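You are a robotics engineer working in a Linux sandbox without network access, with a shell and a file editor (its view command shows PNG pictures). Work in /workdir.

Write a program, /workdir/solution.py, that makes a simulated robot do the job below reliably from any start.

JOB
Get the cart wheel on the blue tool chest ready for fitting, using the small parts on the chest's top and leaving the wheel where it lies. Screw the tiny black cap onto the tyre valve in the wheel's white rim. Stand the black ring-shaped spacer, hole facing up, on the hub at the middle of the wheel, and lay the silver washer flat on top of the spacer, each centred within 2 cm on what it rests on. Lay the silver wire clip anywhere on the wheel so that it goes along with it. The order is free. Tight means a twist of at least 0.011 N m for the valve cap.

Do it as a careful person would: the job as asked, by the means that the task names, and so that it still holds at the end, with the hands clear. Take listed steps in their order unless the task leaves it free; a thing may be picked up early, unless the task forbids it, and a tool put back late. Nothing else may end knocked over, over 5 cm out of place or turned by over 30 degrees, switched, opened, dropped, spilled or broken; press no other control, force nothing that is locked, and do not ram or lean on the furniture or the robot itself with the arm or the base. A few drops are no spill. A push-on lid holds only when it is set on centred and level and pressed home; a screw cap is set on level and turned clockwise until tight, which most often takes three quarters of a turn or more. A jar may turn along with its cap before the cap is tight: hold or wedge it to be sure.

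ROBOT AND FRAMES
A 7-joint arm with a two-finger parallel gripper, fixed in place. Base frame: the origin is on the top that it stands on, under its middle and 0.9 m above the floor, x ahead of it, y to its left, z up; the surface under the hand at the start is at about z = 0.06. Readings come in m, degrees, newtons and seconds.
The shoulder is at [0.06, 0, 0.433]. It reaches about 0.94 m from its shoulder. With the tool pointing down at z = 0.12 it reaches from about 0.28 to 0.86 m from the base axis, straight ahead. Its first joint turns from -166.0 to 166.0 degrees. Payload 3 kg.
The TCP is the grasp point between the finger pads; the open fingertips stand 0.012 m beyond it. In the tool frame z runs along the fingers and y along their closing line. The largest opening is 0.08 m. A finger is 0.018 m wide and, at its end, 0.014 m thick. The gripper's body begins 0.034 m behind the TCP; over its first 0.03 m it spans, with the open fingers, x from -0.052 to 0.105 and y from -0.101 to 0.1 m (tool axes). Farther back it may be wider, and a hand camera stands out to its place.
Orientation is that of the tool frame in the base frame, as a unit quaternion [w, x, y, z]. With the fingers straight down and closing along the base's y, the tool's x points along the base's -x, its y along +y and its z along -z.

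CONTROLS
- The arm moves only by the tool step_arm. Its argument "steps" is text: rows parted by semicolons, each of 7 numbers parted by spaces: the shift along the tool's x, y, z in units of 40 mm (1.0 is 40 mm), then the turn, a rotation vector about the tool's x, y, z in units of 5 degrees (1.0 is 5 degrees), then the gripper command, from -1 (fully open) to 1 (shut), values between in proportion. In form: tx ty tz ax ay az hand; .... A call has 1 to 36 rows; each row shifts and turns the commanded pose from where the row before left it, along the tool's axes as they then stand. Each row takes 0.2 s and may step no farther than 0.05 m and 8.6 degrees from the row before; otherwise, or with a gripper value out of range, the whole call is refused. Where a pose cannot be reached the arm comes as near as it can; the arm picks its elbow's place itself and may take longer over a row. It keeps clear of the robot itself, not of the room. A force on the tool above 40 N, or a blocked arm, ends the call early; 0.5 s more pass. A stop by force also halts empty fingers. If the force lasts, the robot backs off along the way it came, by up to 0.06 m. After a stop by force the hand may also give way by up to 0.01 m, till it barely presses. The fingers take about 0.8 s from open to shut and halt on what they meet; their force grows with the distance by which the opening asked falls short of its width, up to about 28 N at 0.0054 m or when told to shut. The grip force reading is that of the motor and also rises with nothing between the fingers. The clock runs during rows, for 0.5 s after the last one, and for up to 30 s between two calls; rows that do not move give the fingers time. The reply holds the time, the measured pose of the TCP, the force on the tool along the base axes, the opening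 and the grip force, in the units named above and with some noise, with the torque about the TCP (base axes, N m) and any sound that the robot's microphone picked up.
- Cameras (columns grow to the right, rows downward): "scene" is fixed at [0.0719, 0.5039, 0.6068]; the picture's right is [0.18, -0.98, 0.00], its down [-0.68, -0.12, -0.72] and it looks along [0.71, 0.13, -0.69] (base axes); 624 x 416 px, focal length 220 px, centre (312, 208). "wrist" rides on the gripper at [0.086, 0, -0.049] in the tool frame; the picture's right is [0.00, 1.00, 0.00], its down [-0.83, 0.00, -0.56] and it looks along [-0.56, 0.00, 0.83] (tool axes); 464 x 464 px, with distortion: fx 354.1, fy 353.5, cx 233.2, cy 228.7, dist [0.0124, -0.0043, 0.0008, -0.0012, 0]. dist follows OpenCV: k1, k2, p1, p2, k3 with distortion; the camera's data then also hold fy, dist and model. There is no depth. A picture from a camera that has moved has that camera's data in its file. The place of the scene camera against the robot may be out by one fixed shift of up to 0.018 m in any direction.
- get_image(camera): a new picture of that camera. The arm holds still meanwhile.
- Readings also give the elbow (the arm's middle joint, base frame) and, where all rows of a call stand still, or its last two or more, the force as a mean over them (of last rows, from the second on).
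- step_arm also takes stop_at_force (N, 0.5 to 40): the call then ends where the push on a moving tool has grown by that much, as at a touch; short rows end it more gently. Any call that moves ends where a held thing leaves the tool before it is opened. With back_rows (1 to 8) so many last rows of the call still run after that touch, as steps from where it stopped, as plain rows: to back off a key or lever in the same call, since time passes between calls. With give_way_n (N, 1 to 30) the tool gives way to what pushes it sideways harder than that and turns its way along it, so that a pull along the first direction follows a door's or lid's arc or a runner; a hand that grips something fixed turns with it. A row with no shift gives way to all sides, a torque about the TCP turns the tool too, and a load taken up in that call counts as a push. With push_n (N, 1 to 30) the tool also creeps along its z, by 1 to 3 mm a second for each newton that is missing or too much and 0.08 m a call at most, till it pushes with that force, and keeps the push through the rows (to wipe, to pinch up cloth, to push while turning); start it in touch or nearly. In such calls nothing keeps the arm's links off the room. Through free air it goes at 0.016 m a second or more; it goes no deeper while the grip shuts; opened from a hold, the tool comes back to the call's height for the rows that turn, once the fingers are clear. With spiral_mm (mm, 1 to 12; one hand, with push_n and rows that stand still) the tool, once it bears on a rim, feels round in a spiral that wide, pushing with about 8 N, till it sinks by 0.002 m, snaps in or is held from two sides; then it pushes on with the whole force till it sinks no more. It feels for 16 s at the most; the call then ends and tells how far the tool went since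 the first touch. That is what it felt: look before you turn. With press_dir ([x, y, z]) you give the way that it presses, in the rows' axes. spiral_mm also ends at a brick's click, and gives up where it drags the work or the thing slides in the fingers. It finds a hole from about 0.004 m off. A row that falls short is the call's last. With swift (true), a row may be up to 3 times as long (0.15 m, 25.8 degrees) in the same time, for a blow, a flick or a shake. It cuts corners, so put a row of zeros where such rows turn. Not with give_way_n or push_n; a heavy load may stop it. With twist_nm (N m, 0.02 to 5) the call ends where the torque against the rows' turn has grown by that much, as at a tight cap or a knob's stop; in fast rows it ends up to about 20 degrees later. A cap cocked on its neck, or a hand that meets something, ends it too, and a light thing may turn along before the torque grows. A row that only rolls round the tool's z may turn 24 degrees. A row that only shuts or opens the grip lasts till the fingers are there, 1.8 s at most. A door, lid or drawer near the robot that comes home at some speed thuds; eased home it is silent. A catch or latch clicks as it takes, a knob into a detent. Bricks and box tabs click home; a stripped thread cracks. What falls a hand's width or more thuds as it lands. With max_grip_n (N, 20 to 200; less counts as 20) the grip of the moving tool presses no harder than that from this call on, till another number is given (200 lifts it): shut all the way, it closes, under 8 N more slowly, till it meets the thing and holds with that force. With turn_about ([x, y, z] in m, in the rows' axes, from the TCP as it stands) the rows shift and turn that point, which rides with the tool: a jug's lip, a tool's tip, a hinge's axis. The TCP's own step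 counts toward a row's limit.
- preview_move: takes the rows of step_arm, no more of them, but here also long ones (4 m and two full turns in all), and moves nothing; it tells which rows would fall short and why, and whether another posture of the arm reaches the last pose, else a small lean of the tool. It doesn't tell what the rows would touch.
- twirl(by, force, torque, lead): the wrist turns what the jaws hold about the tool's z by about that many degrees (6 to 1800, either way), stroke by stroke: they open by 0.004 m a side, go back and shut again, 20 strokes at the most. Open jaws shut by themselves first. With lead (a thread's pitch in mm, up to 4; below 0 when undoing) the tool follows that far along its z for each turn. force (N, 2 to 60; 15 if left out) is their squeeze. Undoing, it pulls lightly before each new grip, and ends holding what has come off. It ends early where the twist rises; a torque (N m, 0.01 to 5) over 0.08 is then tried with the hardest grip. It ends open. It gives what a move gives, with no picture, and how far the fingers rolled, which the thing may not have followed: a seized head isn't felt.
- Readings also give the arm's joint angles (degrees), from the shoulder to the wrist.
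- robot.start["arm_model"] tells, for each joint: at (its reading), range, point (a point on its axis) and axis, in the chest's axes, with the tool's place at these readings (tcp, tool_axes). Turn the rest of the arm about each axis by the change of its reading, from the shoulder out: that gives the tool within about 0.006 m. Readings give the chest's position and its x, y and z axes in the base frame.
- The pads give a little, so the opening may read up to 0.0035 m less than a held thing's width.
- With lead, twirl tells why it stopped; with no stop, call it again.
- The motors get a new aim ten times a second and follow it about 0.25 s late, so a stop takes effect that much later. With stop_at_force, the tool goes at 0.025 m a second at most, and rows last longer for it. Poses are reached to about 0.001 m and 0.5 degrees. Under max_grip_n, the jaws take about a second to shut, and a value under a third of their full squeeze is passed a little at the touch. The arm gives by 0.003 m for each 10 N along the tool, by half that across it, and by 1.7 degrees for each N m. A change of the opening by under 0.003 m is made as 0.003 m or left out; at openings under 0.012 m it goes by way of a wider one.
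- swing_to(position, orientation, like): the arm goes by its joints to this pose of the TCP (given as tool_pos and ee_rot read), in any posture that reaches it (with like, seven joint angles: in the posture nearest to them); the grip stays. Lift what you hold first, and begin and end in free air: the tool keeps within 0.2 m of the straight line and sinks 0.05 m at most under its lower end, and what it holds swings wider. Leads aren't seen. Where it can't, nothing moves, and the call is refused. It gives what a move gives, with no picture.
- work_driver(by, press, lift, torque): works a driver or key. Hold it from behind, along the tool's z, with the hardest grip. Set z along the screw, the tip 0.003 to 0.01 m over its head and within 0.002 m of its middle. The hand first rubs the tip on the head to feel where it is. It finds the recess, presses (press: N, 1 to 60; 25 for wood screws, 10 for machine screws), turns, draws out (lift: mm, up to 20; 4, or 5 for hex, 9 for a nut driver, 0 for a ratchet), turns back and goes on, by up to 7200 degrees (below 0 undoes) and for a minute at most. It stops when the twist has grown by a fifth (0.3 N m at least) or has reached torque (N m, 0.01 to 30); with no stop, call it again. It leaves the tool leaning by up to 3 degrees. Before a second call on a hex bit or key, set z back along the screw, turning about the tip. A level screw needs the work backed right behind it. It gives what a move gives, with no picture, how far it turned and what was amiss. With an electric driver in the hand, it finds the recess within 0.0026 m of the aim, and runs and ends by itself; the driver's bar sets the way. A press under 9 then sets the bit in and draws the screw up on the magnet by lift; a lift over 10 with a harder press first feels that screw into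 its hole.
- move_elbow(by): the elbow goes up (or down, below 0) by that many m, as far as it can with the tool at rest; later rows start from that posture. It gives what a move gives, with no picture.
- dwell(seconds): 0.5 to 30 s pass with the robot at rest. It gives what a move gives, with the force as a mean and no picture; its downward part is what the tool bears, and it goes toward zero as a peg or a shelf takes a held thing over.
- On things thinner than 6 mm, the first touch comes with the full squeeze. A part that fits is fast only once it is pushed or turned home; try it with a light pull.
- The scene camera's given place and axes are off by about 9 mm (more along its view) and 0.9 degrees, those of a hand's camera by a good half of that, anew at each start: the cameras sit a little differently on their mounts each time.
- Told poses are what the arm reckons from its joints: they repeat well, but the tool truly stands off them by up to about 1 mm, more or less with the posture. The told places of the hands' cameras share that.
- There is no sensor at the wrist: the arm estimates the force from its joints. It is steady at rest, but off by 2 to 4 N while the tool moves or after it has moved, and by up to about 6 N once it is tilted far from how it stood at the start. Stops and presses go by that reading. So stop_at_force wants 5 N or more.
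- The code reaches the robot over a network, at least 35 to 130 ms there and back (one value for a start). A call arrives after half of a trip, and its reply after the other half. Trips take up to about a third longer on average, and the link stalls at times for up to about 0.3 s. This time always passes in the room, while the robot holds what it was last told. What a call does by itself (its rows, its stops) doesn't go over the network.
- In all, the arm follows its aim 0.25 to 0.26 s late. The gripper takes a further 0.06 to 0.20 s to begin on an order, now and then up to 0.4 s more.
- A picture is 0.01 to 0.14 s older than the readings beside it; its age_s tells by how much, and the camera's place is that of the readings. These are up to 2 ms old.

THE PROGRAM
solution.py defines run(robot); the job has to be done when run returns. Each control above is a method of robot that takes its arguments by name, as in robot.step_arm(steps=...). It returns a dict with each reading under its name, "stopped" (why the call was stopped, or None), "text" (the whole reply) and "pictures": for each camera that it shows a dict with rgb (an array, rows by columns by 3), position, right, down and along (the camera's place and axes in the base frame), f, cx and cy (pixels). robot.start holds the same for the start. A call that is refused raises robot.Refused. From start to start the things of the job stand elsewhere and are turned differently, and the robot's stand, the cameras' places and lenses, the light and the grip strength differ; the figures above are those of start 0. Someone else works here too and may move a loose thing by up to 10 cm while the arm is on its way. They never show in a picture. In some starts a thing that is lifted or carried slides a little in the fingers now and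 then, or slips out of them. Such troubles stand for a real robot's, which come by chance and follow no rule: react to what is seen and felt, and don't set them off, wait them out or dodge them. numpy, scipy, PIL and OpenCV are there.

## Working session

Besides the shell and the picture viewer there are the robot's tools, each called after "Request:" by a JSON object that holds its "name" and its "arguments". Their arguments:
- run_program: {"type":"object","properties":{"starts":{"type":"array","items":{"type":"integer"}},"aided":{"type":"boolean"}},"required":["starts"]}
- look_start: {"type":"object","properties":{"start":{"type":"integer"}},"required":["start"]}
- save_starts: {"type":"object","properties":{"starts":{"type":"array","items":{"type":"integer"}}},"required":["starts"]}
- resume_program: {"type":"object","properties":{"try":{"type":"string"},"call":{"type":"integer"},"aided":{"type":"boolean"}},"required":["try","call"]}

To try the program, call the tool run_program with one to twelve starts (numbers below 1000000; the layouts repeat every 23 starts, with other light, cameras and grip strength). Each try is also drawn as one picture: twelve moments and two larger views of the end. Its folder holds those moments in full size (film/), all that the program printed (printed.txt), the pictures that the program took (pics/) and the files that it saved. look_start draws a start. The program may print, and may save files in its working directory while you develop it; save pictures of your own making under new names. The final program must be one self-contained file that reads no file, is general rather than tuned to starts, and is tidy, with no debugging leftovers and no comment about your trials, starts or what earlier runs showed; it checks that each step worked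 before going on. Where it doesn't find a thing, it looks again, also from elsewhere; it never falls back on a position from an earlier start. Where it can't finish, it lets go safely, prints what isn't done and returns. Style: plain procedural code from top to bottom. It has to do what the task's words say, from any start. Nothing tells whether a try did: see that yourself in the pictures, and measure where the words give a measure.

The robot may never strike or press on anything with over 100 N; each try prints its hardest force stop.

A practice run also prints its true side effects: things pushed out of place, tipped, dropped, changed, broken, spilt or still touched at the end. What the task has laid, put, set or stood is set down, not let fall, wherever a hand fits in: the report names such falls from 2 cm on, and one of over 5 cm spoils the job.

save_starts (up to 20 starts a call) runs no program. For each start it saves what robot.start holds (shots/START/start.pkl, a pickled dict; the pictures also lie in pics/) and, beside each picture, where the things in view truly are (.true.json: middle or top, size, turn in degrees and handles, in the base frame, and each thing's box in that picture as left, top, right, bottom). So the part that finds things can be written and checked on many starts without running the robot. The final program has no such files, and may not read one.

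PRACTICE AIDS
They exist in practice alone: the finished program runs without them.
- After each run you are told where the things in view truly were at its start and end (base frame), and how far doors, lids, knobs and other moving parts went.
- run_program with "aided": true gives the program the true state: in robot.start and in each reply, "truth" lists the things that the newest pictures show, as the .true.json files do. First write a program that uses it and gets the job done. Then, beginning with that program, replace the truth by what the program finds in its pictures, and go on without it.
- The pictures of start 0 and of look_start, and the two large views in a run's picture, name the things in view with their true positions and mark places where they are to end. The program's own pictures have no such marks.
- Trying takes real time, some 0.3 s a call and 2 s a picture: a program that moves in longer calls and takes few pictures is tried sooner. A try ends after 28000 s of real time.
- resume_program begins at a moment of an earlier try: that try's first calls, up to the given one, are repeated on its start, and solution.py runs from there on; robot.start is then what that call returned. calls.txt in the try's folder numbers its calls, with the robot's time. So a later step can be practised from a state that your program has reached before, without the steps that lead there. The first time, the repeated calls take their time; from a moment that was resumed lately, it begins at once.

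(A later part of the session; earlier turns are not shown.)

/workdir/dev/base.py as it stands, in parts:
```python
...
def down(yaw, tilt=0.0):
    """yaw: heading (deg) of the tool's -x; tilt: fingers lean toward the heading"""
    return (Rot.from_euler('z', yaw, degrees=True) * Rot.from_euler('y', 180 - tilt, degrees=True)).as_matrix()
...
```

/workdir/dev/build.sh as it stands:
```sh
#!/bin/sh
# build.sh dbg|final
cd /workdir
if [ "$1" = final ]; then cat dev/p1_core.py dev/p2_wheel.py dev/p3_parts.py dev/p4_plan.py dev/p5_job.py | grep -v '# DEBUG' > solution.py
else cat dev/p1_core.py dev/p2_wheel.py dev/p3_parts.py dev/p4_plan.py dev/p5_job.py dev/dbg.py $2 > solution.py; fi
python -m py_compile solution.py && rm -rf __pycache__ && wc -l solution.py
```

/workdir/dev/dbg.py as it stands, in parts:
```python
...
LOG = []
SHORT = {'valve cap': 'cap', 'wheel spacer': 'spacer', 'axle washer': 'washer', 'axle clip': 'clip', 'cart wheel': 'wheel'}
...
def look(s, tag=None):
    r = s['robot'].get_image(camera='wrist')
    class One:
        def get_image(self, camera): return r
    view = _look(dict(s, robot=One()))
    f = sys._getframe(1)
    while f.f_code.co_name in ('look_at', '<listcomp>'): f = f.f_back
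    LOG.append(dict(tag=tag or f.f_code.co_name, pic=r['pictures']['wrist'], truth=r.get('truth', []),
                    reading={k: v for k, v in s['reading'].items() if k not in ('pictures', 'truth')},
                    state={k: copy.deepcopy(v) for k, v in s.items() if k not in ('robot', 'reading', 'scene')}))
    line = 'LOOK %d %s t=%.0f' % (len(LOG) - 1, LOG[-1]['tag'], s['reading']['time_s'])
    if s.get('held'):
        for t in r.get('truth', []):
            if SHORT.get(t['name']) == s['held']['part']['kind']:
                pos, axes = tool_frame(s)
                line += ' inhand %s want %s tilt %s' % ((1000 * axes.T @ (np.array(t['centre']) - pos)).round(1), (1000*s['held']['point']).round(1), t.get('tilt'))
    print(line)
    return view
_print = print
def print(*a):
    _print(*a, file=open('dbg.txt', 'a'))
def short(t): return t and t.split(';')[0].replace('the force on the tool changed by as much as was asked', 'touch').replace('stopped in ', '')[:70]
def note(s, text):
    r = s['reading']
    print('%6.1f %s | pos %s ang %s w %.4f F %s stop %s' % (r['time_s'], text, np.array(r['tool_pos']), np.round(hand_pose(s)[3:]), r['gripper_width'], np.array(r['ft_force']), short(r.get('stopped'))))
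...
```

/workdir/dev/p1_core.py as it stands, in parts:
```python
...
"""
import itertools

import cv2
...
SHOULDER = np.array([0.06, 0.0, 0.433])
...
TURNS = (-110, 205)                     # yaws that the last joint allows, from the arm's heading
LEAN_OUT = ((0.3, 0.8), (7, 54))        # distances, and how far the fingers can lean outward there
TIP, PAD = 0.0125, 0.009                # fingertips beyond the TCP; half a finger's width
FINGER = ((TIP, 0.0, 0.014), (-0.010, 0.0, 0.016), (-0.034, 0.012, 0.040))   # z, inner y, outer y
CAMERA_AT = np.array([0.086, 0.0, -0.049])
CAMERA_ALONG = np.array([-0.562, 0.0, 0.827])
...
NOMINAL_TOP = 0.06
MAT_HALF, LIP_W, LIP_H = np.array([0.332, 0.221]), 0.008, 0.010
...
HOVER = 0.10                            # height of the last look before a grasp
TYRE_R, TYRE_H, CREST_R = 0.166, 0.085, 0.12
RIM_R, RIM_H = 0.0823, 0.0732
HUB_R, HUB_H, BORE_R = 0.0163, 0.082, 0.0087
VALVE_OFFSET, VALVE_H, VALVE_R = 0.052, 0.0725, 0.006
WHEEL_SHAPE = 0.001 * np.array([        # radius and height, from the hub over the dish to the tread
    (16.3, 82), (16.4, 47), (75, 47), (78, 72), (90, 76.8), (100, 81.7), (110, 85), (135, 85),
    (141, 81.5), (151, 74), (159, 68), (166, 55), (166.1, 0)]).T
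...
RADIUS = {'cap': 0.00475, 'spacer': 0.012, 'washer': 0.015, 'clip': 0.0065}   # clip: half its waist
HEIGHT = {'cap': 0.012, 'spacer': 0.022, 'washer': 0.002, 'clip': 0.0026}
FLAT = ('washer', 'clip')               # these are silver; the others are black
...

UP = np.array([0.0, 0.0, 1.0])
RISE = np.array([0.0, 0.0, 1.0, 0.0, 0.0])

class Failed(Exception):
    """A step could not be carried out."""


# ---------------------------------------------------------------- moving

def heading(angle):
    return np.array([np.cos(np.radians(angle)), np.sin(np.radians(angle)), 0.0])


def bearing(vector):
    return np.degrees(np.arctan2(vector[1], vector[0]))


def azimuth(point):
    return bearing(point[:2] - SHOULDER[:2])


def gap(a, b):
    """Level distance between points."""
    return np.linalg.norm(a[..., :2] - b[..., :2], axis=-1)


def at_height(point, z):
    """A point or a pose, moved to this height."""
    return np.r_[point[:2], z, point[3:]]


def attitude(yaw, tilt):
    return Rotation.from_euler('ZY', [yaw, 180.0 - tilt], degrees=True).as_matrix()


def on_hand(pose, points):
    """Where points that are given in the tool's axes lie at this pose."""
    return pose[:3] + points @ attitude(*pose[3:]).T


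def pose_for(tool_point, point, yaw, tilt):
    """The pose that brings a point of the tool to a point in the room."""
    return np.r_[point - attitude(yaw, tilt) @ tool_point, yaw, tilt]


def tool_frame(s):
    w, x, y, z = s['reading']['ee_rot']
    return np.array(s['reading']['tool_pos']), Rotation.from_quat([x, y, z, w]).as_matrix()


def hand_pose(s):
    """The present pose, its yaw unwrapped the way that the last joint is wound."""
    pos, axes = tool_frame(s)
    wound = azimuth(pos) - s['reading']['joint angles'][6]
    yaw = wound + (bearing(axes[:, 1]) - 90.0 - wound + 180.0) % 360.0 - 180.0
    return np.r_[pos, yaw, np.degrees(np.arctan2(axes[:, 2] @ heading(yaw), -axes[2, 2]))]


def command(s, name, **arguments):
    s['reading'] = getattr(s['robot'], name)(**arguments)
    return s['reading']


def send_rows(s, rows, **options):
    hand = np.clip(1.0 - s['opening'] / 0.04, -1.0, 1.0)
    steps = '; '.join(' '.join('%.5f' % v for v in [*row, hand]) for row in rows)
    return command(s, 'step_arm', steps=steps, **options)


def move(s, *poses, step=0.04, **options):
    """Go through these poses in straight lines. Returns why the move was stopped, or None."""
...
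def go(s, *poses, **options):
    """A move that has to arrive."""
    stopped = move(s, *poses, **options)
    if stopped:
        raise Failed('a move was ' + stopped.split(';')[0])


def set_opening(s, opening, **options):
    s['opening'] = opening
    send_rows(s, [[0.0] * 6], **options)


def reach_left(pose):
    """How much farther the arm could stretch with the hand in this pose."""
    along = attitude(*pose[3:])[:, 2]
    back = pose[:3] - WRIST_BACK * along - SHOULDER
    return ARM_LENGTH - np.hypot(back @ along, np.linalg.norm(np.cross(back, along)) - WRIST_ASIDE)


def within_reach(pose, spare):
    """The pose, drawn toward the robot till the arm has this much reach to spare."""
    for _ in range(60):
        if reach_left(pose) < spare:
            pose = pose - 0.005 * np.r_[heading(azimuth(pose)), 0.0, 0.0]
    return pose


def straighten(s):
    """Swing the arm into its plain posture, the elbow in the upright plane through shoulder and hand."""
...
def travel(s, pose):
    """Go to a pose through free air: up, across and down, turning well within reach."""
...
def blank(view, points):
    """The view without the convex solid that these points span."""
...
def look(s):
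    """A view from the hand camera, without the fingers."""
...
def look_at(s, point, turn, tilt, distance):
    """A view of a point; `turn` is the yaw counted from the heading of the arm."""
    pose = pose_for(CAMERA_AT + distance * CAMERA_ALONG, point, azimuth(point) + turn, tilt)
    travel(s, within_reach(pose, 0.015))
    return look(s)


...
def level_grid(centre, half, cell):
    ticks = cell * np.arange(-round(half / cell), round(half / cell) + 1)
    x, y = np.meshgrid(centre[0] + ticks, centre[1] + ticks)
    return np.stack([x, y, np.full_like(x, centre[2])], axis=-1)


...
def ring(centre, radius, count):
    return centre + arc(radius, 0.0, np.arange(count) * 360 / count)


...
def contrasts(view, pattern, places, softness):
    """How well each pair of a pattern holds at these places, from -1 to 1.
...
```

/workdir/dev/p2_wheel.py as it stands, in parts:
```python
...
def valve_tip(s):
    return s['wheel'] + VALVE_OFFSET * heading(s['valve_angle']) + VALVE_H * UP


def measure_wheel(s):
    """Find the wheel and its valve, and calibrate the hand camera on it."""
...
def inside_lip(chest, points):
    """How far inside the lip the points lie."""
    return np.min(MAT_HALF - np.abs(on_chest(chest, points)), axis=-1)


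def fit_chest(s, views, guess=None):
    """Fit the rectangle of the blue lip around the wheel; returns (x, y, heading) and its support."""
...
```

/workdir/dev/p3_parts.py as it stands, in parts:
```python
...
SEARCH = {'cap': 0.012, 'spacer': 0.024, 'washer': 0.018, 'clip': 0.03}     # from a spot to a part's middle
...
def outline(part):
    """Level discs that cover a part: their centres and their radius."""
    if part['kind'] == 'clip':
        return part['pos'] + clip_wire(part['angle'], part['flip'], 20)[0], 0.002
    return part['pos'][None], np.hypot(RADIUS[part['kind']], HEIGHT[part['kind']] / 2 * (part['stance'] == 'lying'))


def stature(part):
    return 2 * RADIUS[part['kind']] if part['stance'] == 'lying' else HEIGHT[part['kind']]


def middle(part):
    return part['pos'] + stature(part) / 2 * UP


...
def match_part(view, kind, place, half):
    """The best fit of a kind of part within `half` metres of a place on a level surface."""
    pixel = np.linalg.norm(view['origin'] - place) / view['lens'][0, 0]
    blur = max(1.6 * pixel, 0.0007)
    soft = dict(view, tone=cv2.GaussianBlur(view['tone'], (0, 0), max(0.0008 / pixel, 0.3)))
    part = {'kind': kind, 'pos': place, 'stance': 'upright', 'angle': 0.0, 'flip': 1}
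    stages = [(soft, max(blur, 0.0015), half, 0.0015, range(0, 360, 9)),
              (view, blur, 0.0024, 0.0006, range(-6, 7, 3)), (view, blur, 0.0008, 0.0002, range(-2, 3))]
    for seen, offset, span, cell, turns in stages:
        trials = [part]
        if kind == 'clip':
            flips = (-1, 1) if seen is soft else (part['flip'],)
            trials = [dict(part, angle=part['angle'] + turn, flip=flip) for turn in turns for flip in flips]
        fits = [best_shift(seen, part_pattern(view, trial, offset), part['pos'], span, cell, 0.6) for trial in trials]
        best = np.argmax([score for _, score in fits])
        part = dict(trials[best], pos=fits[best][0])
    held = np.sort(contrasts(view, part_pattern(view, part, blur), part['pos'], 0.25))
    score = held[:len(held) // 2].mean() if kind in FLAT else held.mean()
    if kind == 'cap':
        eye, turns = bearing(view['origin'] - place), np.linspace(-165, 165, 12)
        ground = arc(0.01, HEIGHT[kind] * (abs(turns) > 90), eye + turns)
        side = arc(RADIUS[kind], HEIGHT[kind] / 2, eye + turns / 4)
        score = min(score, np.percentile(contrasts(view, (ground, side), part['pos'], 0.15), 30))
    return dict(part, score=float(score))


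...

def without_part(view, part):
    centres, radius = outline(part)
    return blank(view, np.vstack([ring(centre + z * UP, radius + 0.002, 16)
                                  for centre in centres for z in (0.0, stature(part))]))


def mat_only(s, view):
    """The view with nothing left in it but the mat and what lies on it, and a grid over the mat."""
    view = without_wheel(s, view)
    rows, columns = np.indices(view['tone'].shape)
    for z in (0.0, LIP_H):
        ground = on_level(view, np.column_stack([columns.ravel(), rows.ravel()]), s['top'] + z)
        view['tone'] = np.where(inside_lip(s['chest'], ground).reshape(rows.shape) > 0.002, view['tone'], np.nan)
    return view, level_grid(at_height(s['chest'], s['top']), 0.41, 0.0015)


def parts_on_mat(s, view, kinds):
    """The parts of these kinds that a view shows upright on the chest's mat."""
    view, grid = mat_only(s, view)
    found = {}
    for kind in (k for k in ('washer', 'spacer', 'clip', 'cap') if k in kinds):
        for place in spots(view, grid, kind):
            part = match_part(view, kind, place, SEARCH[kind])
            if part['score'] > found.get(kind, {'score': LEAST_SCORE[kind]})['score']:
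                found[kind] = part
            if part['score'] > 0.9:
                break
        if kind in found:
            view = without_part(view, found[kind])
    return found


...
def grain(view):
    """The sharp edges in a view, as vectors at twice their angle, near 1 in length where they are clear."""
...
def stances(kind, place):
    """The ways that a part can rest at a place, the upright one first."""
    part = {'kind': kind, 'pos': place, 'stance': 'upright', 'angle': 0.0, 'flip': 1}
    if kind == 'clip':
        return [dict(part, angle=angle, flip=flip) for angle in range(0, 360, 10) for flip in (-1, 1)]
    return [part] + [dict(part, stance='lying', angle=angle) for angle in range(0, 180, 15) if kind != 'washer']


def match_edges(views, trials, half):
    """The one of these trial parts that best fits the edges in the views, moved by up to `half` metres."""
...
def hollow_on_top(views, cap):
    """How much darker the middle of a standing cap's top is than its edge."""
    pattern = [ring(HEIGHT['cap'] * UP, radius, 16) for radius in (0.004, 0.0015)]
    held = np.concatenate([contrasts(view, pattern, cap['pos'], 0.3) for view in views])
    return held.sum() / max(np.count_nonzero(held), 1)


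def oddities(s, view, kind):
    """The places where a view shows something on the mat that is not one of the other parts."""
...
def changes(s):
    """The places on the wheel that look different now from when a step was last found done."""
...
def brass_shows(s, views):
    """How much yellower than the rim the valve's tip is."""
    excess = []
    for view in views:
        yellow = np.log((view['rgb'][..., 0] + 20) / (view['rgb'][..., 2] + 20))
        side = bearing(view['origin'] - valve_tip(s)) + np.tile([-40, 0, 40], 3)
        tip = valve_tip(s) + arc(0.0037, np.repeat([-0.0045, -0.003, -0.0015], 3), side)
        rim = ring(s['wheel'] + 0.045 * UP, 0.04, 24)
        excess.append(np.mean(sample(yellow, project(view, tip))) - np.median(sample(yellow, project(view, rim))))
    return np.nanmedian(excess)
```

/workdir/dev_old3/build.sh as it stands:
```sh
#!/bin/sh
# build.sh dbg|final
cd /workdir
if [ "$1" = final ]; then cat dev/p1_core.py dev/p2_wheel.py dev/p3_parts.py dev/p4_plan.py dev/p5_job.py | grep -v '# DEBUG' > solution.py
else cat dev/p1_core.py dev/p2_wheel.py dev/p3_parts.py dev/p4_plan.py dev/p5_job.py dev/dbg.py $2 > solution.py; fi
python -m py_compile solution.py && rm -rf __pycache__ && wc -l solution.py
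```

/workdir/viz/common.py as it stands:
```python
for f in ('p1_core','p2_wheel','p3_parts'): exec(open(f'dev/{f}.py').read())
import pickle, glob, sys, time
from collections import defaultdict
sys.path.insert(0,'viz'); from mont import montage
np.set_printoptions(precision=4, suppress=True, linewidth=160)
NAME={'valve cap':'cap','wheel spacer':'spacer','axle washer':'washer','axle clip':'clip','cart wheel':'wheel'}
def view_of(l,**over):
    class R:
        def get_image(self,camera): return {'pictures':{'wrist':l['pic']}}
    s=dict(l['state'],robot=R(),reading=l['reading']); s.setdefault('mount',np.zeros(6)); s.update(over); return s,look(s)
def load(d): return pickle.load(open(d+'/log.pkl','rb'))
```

```bash
cd /workdir && python - <<'E'
p=open('dev/p3_parts.py').read()
p=p.replace('"""How much yellower than the rim the valve\'s tip is."""','"""Whether the valve\'s tip is yellower than the rim, as it is without its cap."""').replace("return np.nanmedian(excess)","return not np.nanmedian(excess) < 0.3")
p=p.replace('"""How much darker the middle of a standing cap\'s top is than its edge."""','"""Whether the middle of a standing cap\'s top is darker than its edge."""').replace("return held.sum() / max(np.count_nonzero(held), 1)","return held.sum() > 0.65 * np.count_nonzero(held)")
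open('dev/p3_parts.py','w').write(p)
E
cat > dev/p4_plan.py <<'E'


# ---------------------------------------------------------------- room for the hand

def hand_points(opening):
    """Points on and between the fingers, and on the gripper's body, its camera and the wrist, in the tool's axes."""
    fingers = [(x, side * y, z) for side in (-1, 1) for z, inner, outer in FINGER for x in np.linspace(-PAD, PAD, 5)
               for y in np.linspace((opening / 2 + inner) * (z < TIP), opening / 2 + outer, 8 if z == TIP else 4)]
    palm = itertools.product(np.linspace(-0.032, 0.032, 5), np.linspace(-0.102, 0.102, 15), (-0.034, -0.064))
    spine = [(x, y, z) for y in np.linspace(-0.03, 0.03, 5) for x, z in (
        (-0.052, -0.085), (-0.052, -0.064), (-0.052, -0.044), (-0.042, -0.044), (0.046, -0.05), (0.06, -0.05),
        (0.075, -0.034), (0.09, -0.045), (0.105, -0.056), (0.105, -0.08))]
    return np.array(fingers), np.vstack([list(palm), spine, ring(-0.1 * UP, 0.055, 12), ring(-0.16 * UP, 0.115, 24)])


def skyline(s, points, margin, kind):
    """The height of whatever stands within a margin of these points, the part of this kind apart."""
    radial = gap(points, s['wheel'])
    heights = [s['top'] + np.interp(radial + aside, *WHEEL_SHAPE) - abs(aside) for aside in (-margin, 0.0, margin)]
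    heights.append(s['top'] + LIP_H * (inside_lip(s['chest'], points) < margin))
    posts = [(valve_tip(s)[None], VALVE_R, valve_tip(s)[2] + 0.008 * s['capped'] * (kind != 'cap'))]
    posts += [(*outline(part), part['pos'][2] + stature(part)) for part in s['parts'].values() if part['kind'] != kind]
    for centres, radius, top in posts:
        heights.append(np.where(gap(points[:, None], centres).min(axis=1) < radius + margin, top, -np.inf))
    return np.max(heights, axis=0)


def lift_needed(s, pose, points, margin, kind):
    """How much higher the hand has to be for these points of it to clear what stands around."""
    points = on_hand(pose, points)
    return np.max(skyline(s, points, margin, kind) - points[:, 2])


def fits(s, pose, opening, margin, kind):
    """Whether the hand can come down to this pose from above."""
    turn = pose[3] - azimuth(pose)
    if not TURNS[0] <= turn <= TURNS[1] or pose[4] * heading(turn)[0] > np.interp(gap(pose, SHOULDER), *LEAN_OUT):
        return False
    if min(reach_left(pose), reach_left(pose + HOVER * RISE)) < 0.002 + margin:
        return False
    fingers, body = hand_points(opening)
    return (lift_needed(s, pose, fingers, margin, kind) < 0.0005
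            and lift_needed(s, pose, body, margin, kind) < -0.004)


def yaws_along(angle, place):
    """The yaws within the last joint's range that point along a line, either way."""
    return [yaw for yaw in angle % 180 + np.arange(-360, 361, 180) if TURNS[0] <= yaw - azimuth(place) <= TURNS[1]]


def grip_point(part, tilt, lift):
    """Where a part's middle is, in the tool's axes, with the pads centred on it and their lowest corner this high."""
    axes = attitude(0.0, tilt)
    pad = np.array(list(itertools.product(np.linspace(-PAD, PAD, 19), [0.0], np.linspace(-0.01, TIP, 24)))) @ axes.T
    foot = pad[:, 2].min() - lift
    touch = stature(part) / 2 + 0.001 if part['stance'] == 'lying' else stature(part)
    return axes.T @ at_height(pad[pad[:, 2] - foot < max(touch, lift + 0.001)].mean(axis=0), foot + stature(part) / 2)


def plan_grasp(s, part, liked_turn=180):
    """The most upright grasp that reaches a part and leaves room round the hand, or None."""
    kind, away = part['kind'], azimuth(part['pos'])
    across, along = 2 * RADIUS[kind], 0.049 if kind == 'clip' else HEIGHT[kind]
    round_about = away + np.arange(TURNS[0], TURNS[1], 10)
    ways = [(yaw, across, 0) for yaw in round_about]
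    if kind == 'clip' or part['stance'] == 'lying':
        ways = [(yaw, width, cost) for turn, width, cost in ((0, across, 0), (90, along, 30))
                for yaw in yaws_along(part['angle'] + turn, part['pos'])]
        ways += [(yaw, abs(heading(yaw - part['angle'])[:2]) @ [across, along], 60) for yaw in round_about]
    lifts = [0.0] if kind in FLAT or part['stance'] == 'lying' else [0.002, 0.45 * HEIGHT[kind]]
    options = itertools.product(ways, range(-48, 33, 2), lifts, (0.0, -0.005, 0.005, -0.008, 0.008),
                                ((0.006, 0.007, 0), (0.005, 0.004, 10), (0.003, 0.002, 25)))

    def cost(option):
        (yaw, _, way_cost), tilt, lift, shift, (_, _, room_cost) = option
        return abs(tilt) + 0.03 * abs(yaw - away - liked_turn) + way_cost + 1000 * lift + 8e5 * shift ** 2 + room_cost
    points = {(tilt, lift): grip_point(part, tilt, lift) for tilt in range(-48, 33, 2) for lift in lifts}
    for (yaw, width, _), tilt, lift, shift, (play, margin, _) in sorted(options, key=cost):
        point = points[tilt, lift] + shift * attitude(0.0, tilt)[0]
        pose = pose_for(point, middle(part), yaw, tilt)
        if fits(s, pose, width + 2 * play, margin, kind):
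            return {'part': part, 'pose': pose, 'point': point, 'width': width, 'opening': width + 2 * play,
                    'grounded': lift == 0.0, 'swing': 0}
    return None


def plan_turn(s, part, margin=0.004):
    """A slanting grasp, and the swing of the hand that then tips a part over by a quarter turn; or None.

    The angle of a lying cap points to the end that is to go up.
    """
    kind, lying = part['kind'], part['stance'] == 'lying'
    yaws = yaws_along(part['angle'], part['pos']) if lying else azimuth(part['pos']) + np.arange(-100, 201, 15)
    for (tilt, swing), yaw in itertools.product(SWINGS, yaws):
        sine, cosine = np.sin(np.radians(tilt)), np.cos(np.radians(tilt))
        depth = 0.004 if kind == 'spacer' else 0.0012
        aside = np.sign(sine) * max(PAD - (stature(part) / 2 - depth * cosine) / abs(sine), 0.0)
        point = np.array([aside, 0.0, TIP - depth])
        pose, opening = pose_for(point, middle(part), yaw, tilt), 2 * RADIUS[kind] + 0.01
        wrong_way = kind == 'cap' and lying and swing * heading(yaw) @ heading(part['angle']) < 0
        if not wrong_way and fits(s, pose, opening, margin, kind):
            return {'part': part, 'pose': pose, 'point': point, 'width': 2 * RADIUS[kind], 'opening': opening,
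                    'grounded': aside != 0.0, 'swing': swing}
    return None


def free_place(s, grasp):
    """A clear place on the mat for a held part: how it will rest there, and the hand's pose that sets it down.

    A part that has yet to be tipped over gets a place and a heading that allow it. None if there is no place.
    """
    part, (yaw, tilt), swing = grasp['part'], grasp['pose'][3:], grasp['swing']
    if swing:
        part = dict(part, stance='upright' if part['stance'] == 'lying' else 'lying', angle=yaw + 180 * (swing < 0))
    places = level_grid(at_height(s['chest'], s['top']), 0.4, 0.02).reshape(-1, 3)
    places = places[(gap(places, SHOULDER) > 0.36) & (gap(places, SHOULDER) < 0.78)]
    for room in (0.06, 0.04, 0.025):
        clear = places[skyline(s, places, room, part['kind']) < s['top'] + 0.001]
        for turn, place in sorted(itertools.product(range(-300, 301, 20), clear),
                                  key=lambda option: abs(option[0]) + 1000 * gap(option[1], part['pos'])):
            moved = dict(part, pos=place, angle=part['angle'] + turn)
            pose = pose_for(grasp['point'], middle(moved), yaw + turn, tilt + swing)
            if fits(s, pose + 0.004 * RISE, grasp['opening'], room / 6, part['kind']) and (
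                    part['stance'] == 'upright' or plan_turn(s, moved, room / 5)):
                return moved, pose
    return None


# ---------------------------------------------------------------- handling

def holding(s):
    if not s['held']:
        return False
    return 2 * RADIUS[s['held']['part']['kind']] - 0.006 < s['reading']['gripper_width'] < s['held']['width'] + 0.002


def check_hold(s):
    if not holding(s):
        raise Failed('it is not in the fingers')


def grip(s, grasp):
    """Come down round a part and close the fingers on it."""
    pose, flat = grasp['pose'], grasp['part']['kind'] in FLAT
    s['opening'] = grasp['opening']
    travel(s, pose + HOVER * RISE)
    go(s, pose + 0.003 * grasp['grounded'] * RISE, step=0.005, stop_at_force=8)
    if grasp['grounded']:
        # The fingertips are on the ground once the hand stays behind its aim.
        for depth in (0.0015, 0.003, 0.0045):
            go(s, pose - depth * RISE, step=0.002)
            above = hand_pose(s)[2] - pose[2]
            if above + depth > 0.0012:
                break
        go(s, pose + above * RISE)
    set_opening(s, 0.0, max_grip_n=200 if flat else 20)
    s['held'] = grasp
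    note(s, 'gripped')  # DEBUG
    check_hold(s)
    if not flat:
        set_opening(s, 0.0, max_grip_n=200)


def carry(s, pose):
    """Take the held part to just above a pose, going no higher than the things on the way ask for."""
    grasp, start = s['held'], hand_pose(s)
    part = grasp['part']
    centres, radius = outline(part)
    load = np.vstack([ring(centre + z * UP, radius, 8) for centre in centres for z in (0.0, stature(part))])
    points = np.vstack([*hand_points(grasp['width']), (load - grasp['pose'][:3]) @ attitude(*grasp['pose'][3:])])
    count = int(max(gap(start, pose) / 0.03, np.linalg.norm((pose - start)[3:]) / 7) + 1)
    way = np.array([within_reach(p, 0.002) for p in np.linspace(start, pose, 3 * count + 1)])
    heights = maximum_filter1d([p[2] + lift_needed(s, p, points, 0.008, part['kind']) + 0.008 for p in way], 5)
    for i, j in itertools.combinations(range(len(way)), 2):
        heights[i:j + 1] = np.maximum(heights[i:j + 1], np.linspace(heights[i], heights[j], j - i + 1))
    way[:, 2] = heights
    go(s, *way[::3], step=0.045)
    check_hold(s)


def lower(s, pose, beyond):
    """Go down to where the held part should touch, gently at the end."""
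    stopped = hand_pose(s)[2] > pose[2] + 0.007 and move(s, pose + 0.004 * RISE, step=0.005, stop_at_force=7)
    stopped = stopped or move(s, pose - beyond * RISE, step=0.0015, stop_at_force=5)
    note(s, 'touch %.4f' % (hand_pose(s)[2] - pose[2]))  # DEBUG
    check_hold(s)
    if not stopped or hand_pose(s)[2] > pose[2] + 0.012:
        raise Failed('it did not come to rest where it should')


def back_off(s):
    """Raise the hand clear of what it has just touched."""
    pose = within_reach(hand_pose(s) + 0.03 * RISE, 0.001)
    if all(move(s, pose, step=0.01) for _ in range(3)):
        raise Failed('the hand is stuck')


def let_go(s):
    set_opening(s, s['reading']['gripper_width'] + 0.009)
    s['held'] = None
    back_off(s)


def set_aside(s, moved, pose):
    """Set the held part down on the mat, as free_place has planned it."""
    carry(s, pose)
    lower(s, pose, 0.006)
    let_go(s)
    s['parts'][moved['kind']] = dict(moved, sure=False)


def free_hand(s):
    """After a failure: set down what the hand still holds, and bring it into free air."""
    s['aim'] = None
    place = holding(s) and free_place(s, dict(s['held'], swing=0))
    if place:
        with contextlib.suppress(Failed):
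            set_aside(s, *place)
    if holding(s):
        move(s, at_height(hand_pose(s), s['top']), step=0.005, stop_at_force=6)
    let_go(s)
    straighten(s)
E
cat > dev/p5_job.py <<'E'


# ---------------------------------------------------------------- finding and taking a part

def survey(s, slant, places):
    """Views of places on the chest, given in its own axes; each is taken when it is asked for."""
    centre, along, across = at_height(s['chest'], s['top']), heading(s['chest'][2]), heading(s['chest'][2] + 90)
    return (look_at(s, centre + x * along + y * across, *slant, 0.28) for x, y in places)


def examine(s, wanted, place):
    """Look at a place from four sides, and remember which loose part rests there and how."""
    s['opening'], views = 0.08, []
    on_wheel = place[2] > s['top'] + LIP_H
    for turn in (180, 90, 0, -90):
        pose = within_reach(pose_for(CAMERA_AT + 0.17 * CAMERA_ALONG, place, azimuth(place) + turn, -5), 0.015)
        travel(s, pose + max(lift_needed(s, pose, np.vstack(hand_points(0.08)), 0.02, None) + 0.03, 0.0) * RISE)
        view = look(s) if on_wheel else mat_only(s, look(s))[0]
        for part in s['parts'].values():
            view = without_part(view, part)
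        views.append(view)
    radial = np.minimum(gap(place, s['wheel']) + np.array([-0.012, 0.0, 0.012]), 0.15)
    levels = s['top'] + np.unique(np.interp(radial, *WHEEL_SHAPE).round(3)) if on_wheel else [s['top']]
    kinds = [wanted] + [kind for kind in RADIUS if kind != wanted and kind not in s['done'] and not on_wheel]
    fitted = [match_edges(views, [trial for z in levels for trial in stances(kind, at_height(place, z))], SEARCH[kind])
              for kind in kinds]
    part = max(fitted, key=lambda fit: fit['score'] + 0.1 * (fit['kind'] == wanted))
    if part['kind'] == 'cap' and part['stance'] == 'upright' and hollow_on_top(views, part):
        part['stance'] = 'inverted'
    print('examined', place, [(f['kind'], round(f['score'], 2)) for f in fitted], part)  # DEBUG
    if part['score'] > 0.19:
        s['parts'][part['kind']] = dict(part, sure=True)
    return wanted in s['parts']


def locate(s, kind):
    """Find a part: where it was last known, on the wheel, on its way there, or anywhere on the chest."""
    last = s['parts'].pop(kind, None)
    if last and last['pos'][2] < s['top'] + LIP_H and examine(s, kind, last['pos']):
        # A lying cap looks the same from both ends; it keeps the way round that it was laid.
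        part = s['parts'][kind]
        part['angle'] += 180 * (part['stance'] == 'lying' and heading(part['angle']) @ heading(last['angle']) < 0)
        return
    if any(examine(s, kind, place) for place in changes(s)):
        return
    for slant, places in SURVEYS:
        for view in survey(s, slant, places):
            if any(examine(s, kind, place) for place in oddities(s, view, kind)):
                return
    raise Lost('it was not found')


def shift(s, part):
    """Move a part to a clear place on the mat, tipping it over where that helps; False if there is no room to."""
    grasps = [plan_turn(s, part)] if part['stance'] != 'upright' else []
    if part['kind'] == 'cap' and part['stance'] == 'lying':
        grasps.append(plan_turn(s, dict(part, angle=part['angle'] + 180)))
    for grasp in filter(None, itertools.chain(grasps, (plan_grasp(s, p) for p in [part]))):
        place = free_place(s, grasp)
        if place:
            print('shift', grasp, place)  # DEBUG
            s['done'].discard(part['kind'])
            part['sure'] = False
            grip(s, grasp)
            set_aside(s, *place)
            return True
    return False


def make_room(s, part):
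    """Move away the part that keeps the hand from this one, and then this one."""
    for other in list(s['parts'].values()):
        without = dict(s, parts={kind: known for kind, known in s['parts'].items() if known is not other})
        if other is not part and plan_grasp(without, part) and shift(s, other) and shift(s, part):
            raise Failed('another part had to be moved first')
    raise Lost('there is no room to grip it')


def take(s, kind):
    """Get a part into the fingers, upright and off the mat."""
    for _ in range(8):
        if not s['parts'].get(kind, {}).get('sure', kind in s['parts']):
            locate(s, kind)
        part = s['parts'][kind]
        ready = part['stance'] == 'upright' and part['pos'][2] < s['top'] + LIP_H
        grasp = ready and plan_grasp(s, part)
        if not grasp:
            shift(s, part) or make_room(s, part)
            continue
        if 'sure' not in part:
            s['opening'] = grasp['opening']
            travel(s, grasp['pose'] + HOVER * RISE)
            seen = parts_on_mat(s, look(s), set(RADIUS) - s['done'])
            s['parts'].update(seen)
            fresh = kind in seen and plan_grasp(s, seen[kind], grasp['pose'][3] - azimuth(grasp['pose']))
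            if not fresh or gap(fresh['pose'], grasp['pose']) > 0.012:
                part['sure'] = False
                continue
            grasp = fresh
        s['parts'][kind]['sure'] = False
        return grip(s, grasp)
    raise Failed('it could not be picked up')


# ---------------------------------------------------------------- the job

def wheel_in_place(s, views):
    """Whether the white rim's edge runs where it was measured."""
    edge = [ring(np.zeros(3), RIM_R + aside, 96) for aside in (-0.002, 0.002)]
    held = np.concatenate([contrasts(view, edge, s['wheel'] + RIM_H * UP, 0.25) for view in views])
    print('wheel check', np.sum(held > 0.5), np.sum(held != 0))  # DEBUG
    return np.sum(held > 0.5) >= 0.6 * np.sum(held != 0)


def review(s):
    """Look the wheel over from four sides and note which parts are in their places."""
    s['opening'] = 0.08
    for _ in range(2):
        s['views'] = [look_at(s, s['wheel'] + HUB_H * UP, turn, -5, 0.22) for turn in (180, 90, 0, -90)]
        if wheel_in_place(s, s['views']):
            break
        measure_wheel(s)
        s['before'] = None
    hub = s['wheel'] + HUB_H * UP
    spacer = match_edges(s['views'], stances('spacer', hub)[:1], 0.015)
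    washer = match_edges(s['views'], stances('washer', hub + HEIGHT['spacer'] * UP), 0.015)
    stacked = washer['score'] > max(spacer['score'], 0.35)
    s['capped'] = not brass_shows(s, s['views'])
    placed = {'cap'} if s['capped'] and s['tight'] else set()
    for part, there in ((spacer, stacked or spacer['score'] > 0.35), (washer, stacked)):
        if there:
            s['parts'][part['kind']] = dict(part, sure=False)
            placed.add(part['kind'])
    if 'clip' in s['done']:
        placed.add('clip')
    if placed - s['done'] or not s['before']:
        s['before'] = s['views']
    s['done'] = placed
    print('review', placed, s['capped'], 'spacer %.2f' % spacer['score'], spacer['pos'] - hub, 'washer %.2f' % washer['score'], washer['pos'] - hub)  # DEBUG


def bring_to_wheel(s, places):
    """Rest the held part at the first of these (point, yaw) that the hand fits at."""
    grasp = s['held']
    for point, yaw in places:
        pose = pose_for(grasp['point'], middle(dict(grasp['part'], pos=point)), yaw, grasp['pose'][4])
        if fits(s, pose + 0.003 * RISE, grasp['width'], 0.001, grasp['part']['kind']):
            carry(s, pose)
            if not wheel_in_place(s, [look(s)]):
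                raise Failed('the wheel has moved')
            return lower(s, pose, 0.008)
    raise Failed('there is no room for the hand at the wheel')


def any_yaw(s, point):
    """The point with all yaws, those nearest to the present one first."""
    return [(point, s['held']['pose'][3] + turn) for turn in sorted(range(-180, 181, 15), key=abs)]


def screw_cap(s):
    """Seat the cap on the valve and turn it tight."""
    if s['capped']:
        grasp = plan_grasp(s, stances('cap', valve_tip(s))[0])
        if not grasp:
            raise Lost('there is no room to grip it')
        grip(s, grasp)
    else:
        take(s, 'cap')
        s['rolled'] = 0.0
        bring_to_wheel(s, any_yaw(s, valve_tip(s)))
    felt = send_rows(s, [[0.0] * 6] * 10, push_n=5, spiral_mm=4, press_dir=list(tool_frame(s)[1].T @ -UP))['stopped']
    s['aim'] = None
    sunk = valve_tip(s)[2] - on_hand(hand_pose(s), s['held']['point'])[2] + HEIGHT['cap'] / 2
    note(s, 'spiral %.4f %s' % (sunk, on_hand(hand_pose(s), s['held']['point']) - valve_tip(s)))  # DEBUG
    check_hold(s)
    if sunk > 0.01 or (sunk < 0.0025 and 'sank' not in str(felt)):
        raise Failed('it did not go onto the valve')
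    set_opening(s, 0.018)
    s['held'], stops = None, 0
    for _ in range(10):
        go(s, np.r_[valve_tip(s) + 0.0115 * UP, hand_pose(s)[3], 0.0], step=0.002)
        reading = command(s, 'twirl', by=360, force=10, torque=0.03, lead=0.8)
        s['aim'] = None
        s['rolled'] += reading['fingers rolled']
        note(s, 'twirl %s' % reading.get('fingers rolled'))  # DEBUG
        stops = stops + 1 if 'twist' in str(reading['stopped']) else 0
        if stops > 1 and reading['fingers rolled'] < 60:
            break
    back_off(s)
    s['tight'] = stops > 1 and s['rolled'] > 270
    if not s['tight']:
        raise Failed('it did not screw down')
    s['parts'].pop('cap', None)


def stand_spacer(s):
    take(s, 'spacer')
    bring_to_wheel(s, any_yaw(s, s['wheel'] + HUB_H * UP))
    let_go(s)


def lay_washer(s):
    take(s, 'washer')
    bring_to_wheel(s, any_yaw(s, s['parts']['spacer']['pos'] + HEIGHT['spacer'] * UP))
    let_go(s)


def lay_clip(s):
    """Lay the clip along the tyre's crest, on the side that it comes from, unless it lies on the wheel already."""
    if not s['parts'].get('clip', {}).get('sure', 'clip' in s['parts']):
        locate(s, 'clip')
    if s['parts']['clip']['pos'][2] > s['top'] + LIP_H:
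        s['done'].add('clip')
        return
    take(s, 'clip')
    part, yaw = s['held']['part'], s['held']['pose'][3]
    side = bearing(part['pos'] - s['wheel'])
    bring_to_wheel(s, [(s['wheel'] + CREST_R * heading(side + aside) + TYRE_H * UP, turned)
                       for aside in (0, 30, -30, 60, -60) for turned in sorted(
                           yaws_along(side + aside + 90 + yaw - part['angle'], s['wheel']), key=lambda y: abs(y - yaw))])
    place = on_hand(hand_pose(s), s['held']['point'])
    let_go(s)
    del s['parts']['clip']
    if examine(s, 'clip', place):
        s['done'].add('clip')


STEPS = {'cap': screw_cap, 'spacer': stand_spacer, 'washer': lay_washer, 'clip': lay_clip}


def survey_chest(s):
    """Find the wheel, the chest's edges and the small parts."""
    views = measure_wheel(s)
    s['chest'] = fit_chest(s, [s['scene']] + views)[0]
    views = list(survey(s, *SURVEYS[0]))
    s['chest'] = fit_chest(s, views, s['chest'])[0]
    sights = [part for view in views for part in parts_on_mat(s, view, RADIUS).values()]
    s['parts'] = {part['kind']: part for part in sorted(sights, key=lambda part: part['score'])}


def do_steps(s):
    """Work through the steps, looking at the wheel after each try at one."""
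    tries_left = dict.fromkeys(STEPS, 12)
    while True:
        review(s)
        todo = [kind for kind in STEPS if kind not in s['done'] and tries_left[kind] > 0
                and (kind != 'washer' or 'spacer' in s['done'])]
        if not todo:
            return
        kind = todo[0]
        tries_left[kind] -= 1
        try:
            STEPS[kind](s)
        except (Failed, s['robot'].Refused) as failure:
            note(s, 'FAILED %s %s' % (kind, failure))  # DEBUG
            s['trouble'][kind] = failure
            tries_left[kind] -= 4 * isinstance(failure, Lost)
            free_hand(s)


def run(robot):
    s = {'robot': robot, 'reading': robot.start, 'aim': None, 'opening': 0.08, 'mount': np.zeros(6),
         'top': NOMINAL_TOP, 'parts': {}, 'done': set(), 'trouble': {}, 'held': None, 'before': None,
         'capped': False, 'tight': False, 'rolled': 0.0}
    try:
        survey_chest(s)
        do_steps(s)
    except (Failed, robot.Refused) as failure:
        print('Stopped:', failure)
    for kind in STEPS:
        if kind not in s['done']:
            print('Not done: the %s is not in its place (%s).' % (kind, s['trouble'].get(kind, 'not tried')))
E
python - <<'E'
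p=open('/workdir/dev/p1_core.py').read()
p=p.replace("import itertools\n","import contextlib\nimport itertools\n")
p=p.replace('''    """A step could not be carried out."""
''','''    """A step could not be carried out."""


class Lost(Failed):
    """A part is out of sight or out of reach, so that trying again is of little use."""
''')
p=p.replace("\nUP = np.array","""
# The hand's tilt at the grip and its swing from there, for tipping a part over.
SWINGS = ((-48, 76), (30, -78), (-42, 70), (24, -72), (-36, 66), (18, -66))
# The camera's turn and tilt for looking the chest over, and the places to look at in the chest's axes.
SURVEYS = (((180, -25), [(0.12, -0.1), (0.24, -0.1), (0.24, 0.1), (0.12, 0.1)]),
           ((90, -5), [(x, y) for y in (-0.12, 0.12) for x in (0.24, 0.08, -0.08, -0.24)]),
           ((0, -5), [(x, y) for y in (0.12, -0.12) for x in (-0.24, -0.08, 0.08, 0.24)]),
           ((-90, -5), [(x, y) for y in (-0.12, 0.12) for x in (0.24, 0.08, -0.08, -0.24)]))

UP = np.array""")
open('/workdir/dev/p1_core.py','w').write(p)
p=open('/workdir/dev/dbg.py').read()
p=p.replace("('robot', 'reading', 'scene')","('robot', 'reading', 'scene', 'views', 'before', 'trouble')").replace("('look_at', '<listcomp>')","('look_at', '<listcomp>', '<genexpr>')")
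p=p.replace("    print(line)\n","""    if LOG[-1]['tag'] in ('examine', 'review') and (len(LOG) < 2 or LOG[-2]['tag'] != LOG[-1]['tag'] or len(LOG) % 4 == 0 and LOG[-1]['tag'] == 'examine'):
        line = line.replace('LOOK', 'SEEN') + ''.join(' %s%s/%d/%d' % (SHORT[t['name']], (1000 * (np.array(t['centre']) - [0, 0, 0.06])).round().astype(int), t['tilt'], t['yaw']) for t in r.get('truth', []) if SHORT.get(t['name']) in RADIUS)
    print(line)
""")
p=p.replace("def print(*a):\n","def print(*a):\n    if str(a[0]).startswith(('Not done', 'Stopped')): _print(*a)\n")
open('/workdir/dev/dbg.py','w').write(p)
E
sh dev/build.sh dbg
```

```text
1325 solution.py
```

```bash
cd /workdir && python - <<'E'
p=open('dev/p5_job.py').read()
i=p.index('def examine'); j=p.index('# ---------------------------------------------------------------- the job')
p=p[:i]+'''def examine(s, wanted, place):
    """Look at a place from four sides; returns the loose part that best explains what is there, with its score."""
    s['opening'], views = 0.08, []
    for turn in (180, 90, 0, -90):
        pose = within_reach(pose_for(CAMERA_AT + 0.17 * CAMERA_ALONG, place, azimuth(place) + turn, -5), 0.015)
        travel(s, pose + max(lift_needed(s, pose, np.vstack(hand_points(0.08)), 0.02, None) + 0.03, 0.0) * RISE)
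        views.append(without_parts(look(s) if on_wheel(s, place) else mat_only(s, look(s))[0], s['parts'].values()))
    kinds, levels = set(RADIUS) - s['done'], [0.0]
    if on_wheel(s, place):
        radial = np.minimum(gap(place, s['wheel']) + np.array([-0.012, 0.0, 0.012]), 0.15)
        kinds, levels = [wanted], np.unique(np.interp(radial, *WHEEL_SHAPE).round(3))
    fitted = [match_edges(views, [trial for z in levels for trial in stances(kind, at_height(place, s['top'] + z))],
                          SEARCH[kind]) for kind in kinds]
    part = max(fitted, key=lambda fit: fit['score'] + 0.1 * (fit['kind'] == wanted))
    if part['kind'] == 'cap' and part['stance'] == 'upright' and hollow_on_top(views, part):
        part['stance'] = 'inverted'
    print('examined', (1000 * (place - s['top'] * UP)).round(), [(f['kind'], round(f['score'], 2)) for f in fitted], part['kind'], part['stance'], (1000 * (middle(part) - 0.06 * UP)).round(1), part['angle'])  # DEBUG
    return dict(part, seen='close up')


def likely_places(s, kind, last):
    """Places where a missing part may be: near where it was last, on the wheel, anywhere on the chest."""
    if last and not on_wheel(s, last['pos']):
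        s['opening'] = 0.08
        yield from oddities(s, look_at(s, last['pos'], 180, -10, 0.25), kind)
    yield from changes(s)
    for slant, places in SURVEYS:
        for view in survey(s, slant, places):
            yield from oddities(s, view, kind)


def locate(s, kind):
    """A part as it is known, searched for if it has not been seen since it was last handled."""
    if kind in s['parts'] and s['parts'][kind]['seen']:
        return s['parts'][kind]
    last, sights = s['parts'].pop(kind, None), []
    for place in likely_places(s, kind, last):
        if all(gap(place, part['pos']) > 0.01 for part in sights):
            sights.append(examine(s, kind, place))
            if sights[-1]['score'] > 0.3:
                s['parts'][sights[-1]['kind']] = sights[-1]
                if kind in s['parts']:
                    break
    sights = [part for part in sights if part['kind'] == kind and part['score'] > 0.17]
    if not sights:
        raise Lost('it was not found')
    part = s['parts'][kind] = max(sights, key=lambda sight: sight['score'])
    if last and part['stance'] == 'lying' and heading(part['angle']) @ heading(last['angle']) < 0:
        # A lying cap looks the same from both ends; it is taken to lie as it was laid.
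        part['angle'] += 180
    return part


def shift(s, part):
    """Move a part to a clear place on the mat, tipping it over where that helps; False if there is no room to."""
    for plan in (plan_grasp,) if part['stance'] == 'upright' else (plan_turn, plan_grasp):
        grasp = plan(s, part)
        place = grasp and free_place(s, grasp)
        if place:
            print('shift', part['kind'], grasp['pose'], grasp['swing'], grasp['point'], grasp['width'], '->', place[1])  # DEBUG
            s['done'].discard(part['kind'])
            grip(s, grasp)
            set_aside(s, *place)
            return True
    return False


def make_room(s, part):
    """Move away the part that keeps the hand from this one, and then this one."""
    for other in list(s['parts'].values()):
        without = dict(s, parts={kind: known for kind, known in s['parts'].items() if known is not other})
        if other is not part and plan_grasp(without, part) and shift(s, other) and shift(s, part):
            raise Failed('another part had to be moved first')
    part['seen'] = None
    raise Lost('there is no room to grip it')


def take(s, kind):
    """Get a part into the fingers, upright and from the mat."""
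    for _ in range(8):
        part = locate(s, kind)
        grasp = part['stance'] == 'upright' and not on_wheel(s, part['pos']) and plan_grasp(s, part)
        if not grasp:
            if not shift(s, part):
                make_room(s, part)
            continue
        if part['seen'] == 'close up':
            return grip(s, grasp)
        s['opening'], part['seen'] = grasp['opening'], None
        travel(s, grasp['pose'] + HOVER * RISE)
        found = parts_on_mat(s, look(s), set(RADIUS) - s['done'])
        s['parts'].update(found)
        fresh = kind in found and plan_grasp(s, found[kind], grasp['pose'][3] - azimuth(grasp['pose']))
        if fresh and gap(fresh['pose'], grasp['pose']) < 0.012:
            return grip(s, fresh)
    raise Failed('it could not be picked up')


'''+p[j:]
p=p.replace("dict(part, sure=False)","dict(part, seen=None)")
old=p[p.index("    if not s['parts'].get('clip'"):p.index("STEPS = {")]
new='''    if not on_wheel(s, locate(s, 'clip')['pos']):
        take(s, 'clip')
        part, yaw = s['held']['part'], s['held']['pose'][3]
        sides = bearing(part['pos'] - s['wheel']) + np.array([0, 30, -30, 60, -60])
        bring_to_wheel(s, [(s['wheel'] + CREST_R * heading(side) + TYRE_H * UP, turned) for side in sides for turned in
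                           sorted(yaws_along(side + 90 + yaw - part['angle'], s['wheel']), key=lambda y: abs(y - yaw))])
        place = on_hand(hand_pose(s), s['held']['point'])
        let_go(s)
        if examine(s, 'clip', place)['score'] < 0.25:
            raise Failed('it is not seen where it was laid')
    s['done'].add('clip')


'''
p=p.replace(old,new)
open('dev/p5_job.py','w').write(p)

p=open('dev/p4_plan.py').read()
p=p.replace("dict(moved, sure=False)","dict(moved, seen=None)")
p=p.replace("""    s['opening'] = grasp['opening']
    travel(s, pose + HOVER * RISE)
""","""    s['opening'], grasp['part']['seen'] = grasp['opening'], None
    travel(s, pose + HOVER * RISE)
""")
p=p.replace("""    let_go(s)
    straighten(s)
""","""    with contextlib.suppress(Failed):
        let_go(s)
    straighten(s)
""")
open('dev/p4_plan.py','w').write(p)

p=open('dev/p3_parts.py').read()
p=p.replace("return dict(part, score=float(score))","return dict(part, score=float(score), seen='from afar')")
old=p[p.index("def without_part("):p.index("def mat_only")]
p=p.replace(old,'''def without_parts(view, parts):
    for part in parts:
        centres, radius = outline(part)
        view = blank(view, np.vstack([ring(centre + z * UP, radius + 0.002, 16)
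                                      for centre in centres for z in (0.0, stature(part))]))
    return view


def on_wheel(s, point):
    return point[2] > s['top'] + LIP_H


''')
p=p.replace("view = without_part(view, found[kind])","view = without_parts(view, [found[kind]])")
p=p.replace("""    for part in s['parts'].values():
        view = without_part(view, part)
    field = cv2.GaussianBlur(grain(view), (0, 0), 1.5)""","""    field = cv2.GaussianBlur(grain(without_parts(view, s['parts'].values())), (0, 0), 1.5)""")
open('dev/p3_parts.py','w').write(p)
E
sh dev/build.sh dbg
cat > viz/tp.py <<'E'
exec(open('viz/common.py').read()); exec(open('dev/p4_plan.py').read())
import os
if not os.path.exists('viz/states.pkl'):
    S={}
    for d in sorted(glob.glob('runs/01[3468]_*')+glob.glob('runs/020_*')):
        if not os.path.exists(d+'/log.pkl'): continue
        L=[l['state'] for l in load(d) if 'chest' in l['state'] and len(l['state'].get('parts',{}))==4]
        if L: S[int(d.split('start')[1])%23]=L[0]
    pickle.dump(S,open('viz/states.pkl','wb'))
S=pickle.load(open('viz/states.pkl','rb')); print(sorted(S))
rng=np.random.default_rng(int(sys.argv[2])); stats=defaultdict(list)
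for k,s0 in S.items():
  for rep in range(int(sys.argv[1])):
    for kind,stance in (('cap','lying'),('cap','inverted'),('spacer','lying')):
      for where in ('mat','tyre','dish'):
        s=dict(s0,parts=dict(s0['parts']),capped=kind!='cap'); p0=s['parts'].pop(kind)['pos']
        if kind=='spacer': s['parts'].pop('cap')
        while True:
            side=bearing(p0-s['wheel'])+rng.normal(0,20)
            r=rng.uniform(.2,gap(p0,s['wheel'])+.03) if where=='mat' else rng.uniform(.168,.2) if where=='tyre' else rng.uniform(.017+RADIUS[kind],.075-RADIUS[kind])
            pos=s['wheel']+r*heading(side if where!='dish' else rng.uniform(0,360))+.047*UP*(where=='dish')
            if skyline(s,pos[None],RADIUS[kind]*(where!='tyre'),kind)[0]<pos[2]+.001 and inside_lip(s['chest'],pos)>RADIUS[kind]: break
        part=dict(kind=kind,pos=pos,stance=stance,angle=rng.uniform(0,360),flip=1); hist=''; t=time.time()
        for n in range(6):
            if part['stance']=='upright': hist+='U' if plan_grasp(s,part) else 'x'; break
            for plan in (plan_turn,plan_grasp):
                g=plan(s,part); pl=g and free_place(s,g)
                if pl: break
                if g: hist+='!'
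            if not pl: hist+='X'; break
            hist+='t' if g['swing'] else 'm' if g['width']<=2*RADIUS[kind]+1e-6 else 'w'; part=pl[0]
        stats[kind,stance,where].append(hist)
        if 'U' not in hist or '!' in hist: print(k,kind,stance,where,'r %.3f'%r,'d %.2f'%gap(pos,SHOULDER),hist,'%.0fs'%(time.time()-t))
import collections
for k,v in stats.items(): print(k,dict(collections.Counter(v)))
E
time python viz/tp.py 1 0
```

```text
1329 solution.py
[2, 4, 5, 7, 8, 10, 11, 12, 14, 20, 22]
2 cap inverted mat r 0.200 d 0.70 !mttU 6s
2 cap inverted tyre r 0.191 d 0.68 !mttU 6s
5 cap lying dish r 0.070 d 0.54 X 16s
7 cap inverted mat r 0.203 d 0.74 m!m!m!m!m!m 13s
7 cap inverted tyre r 0.192 d 0.65 m!m!m!m!m!m 18s
10 spacer lying tyre r 0.172 d 0.63 X 19s
11 spacer lying tyre r 0.171 d 0.62 X 17s
8 cap lying dish r 0.068 d 0.51 X 19s
8 spacer lying tyre r 0.170 d 0.61 X 20s
12 cap inverted mat r 0.215 d 0.73 m!m!m!m!m!m 19s
12 cap inverted tyre r 0.183 d 0.69 !m!m!m!m!m!m 25s
12 cap inverted dish r 0.054 d 0.54 m!m!m!m!m!m 14s
12 spacer lying dish r 0.059 d 0.58 wmmmmm 6s
14 cap inverted dish r 0.069 d 0.50 X 31s
22 cap inverted tyre r 0.168 d 0.63 X 31s
22 cap inverted dish r 0.053 d 0.47 m!m!m!m!m!m 12s
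('cap', 'lying', 'mat') {'wtU': 5, 'mtU': 3, 'tU': 3}
('cap', 'lying', 'tyre') {'wtU': 10, 'mtU': 1}
('cap', 'lying', 'dish') {'wtU': 7, 'X': 2, 'mtU': 2}
('cap', 'inverted', 'mat') {'!mttU': 1, 'ttU': 8, 'm!m!m!m!m!m': 2}
('cap', 'inverted', 'tyre') {'!mttU': 1, 'ttU': 6, 'm!m!m!m!m!m': 1, '!m!m!m!m!m!m': 1, 'mttU': 1, 'X': 1}
('cap', 'inverted', 'dish') {'mttU': 8, 'm!m!m!m!m!m': 2, 'X': 1}
('spacer', 'lying', 'mat') {'tU': 7, 'mtU': 4}
('spacer', 'lying', 'tyre') {'wtU': 3, 'mtU': 3, 'X': 3, 'tU': 2}
('spacer', 'lying', 'dish') {'wtU': 5, 'mtU': 5, 'wmmmmm': 1}
real	8m32.397s
user	8m25.468s
sys	0m0.617s
```

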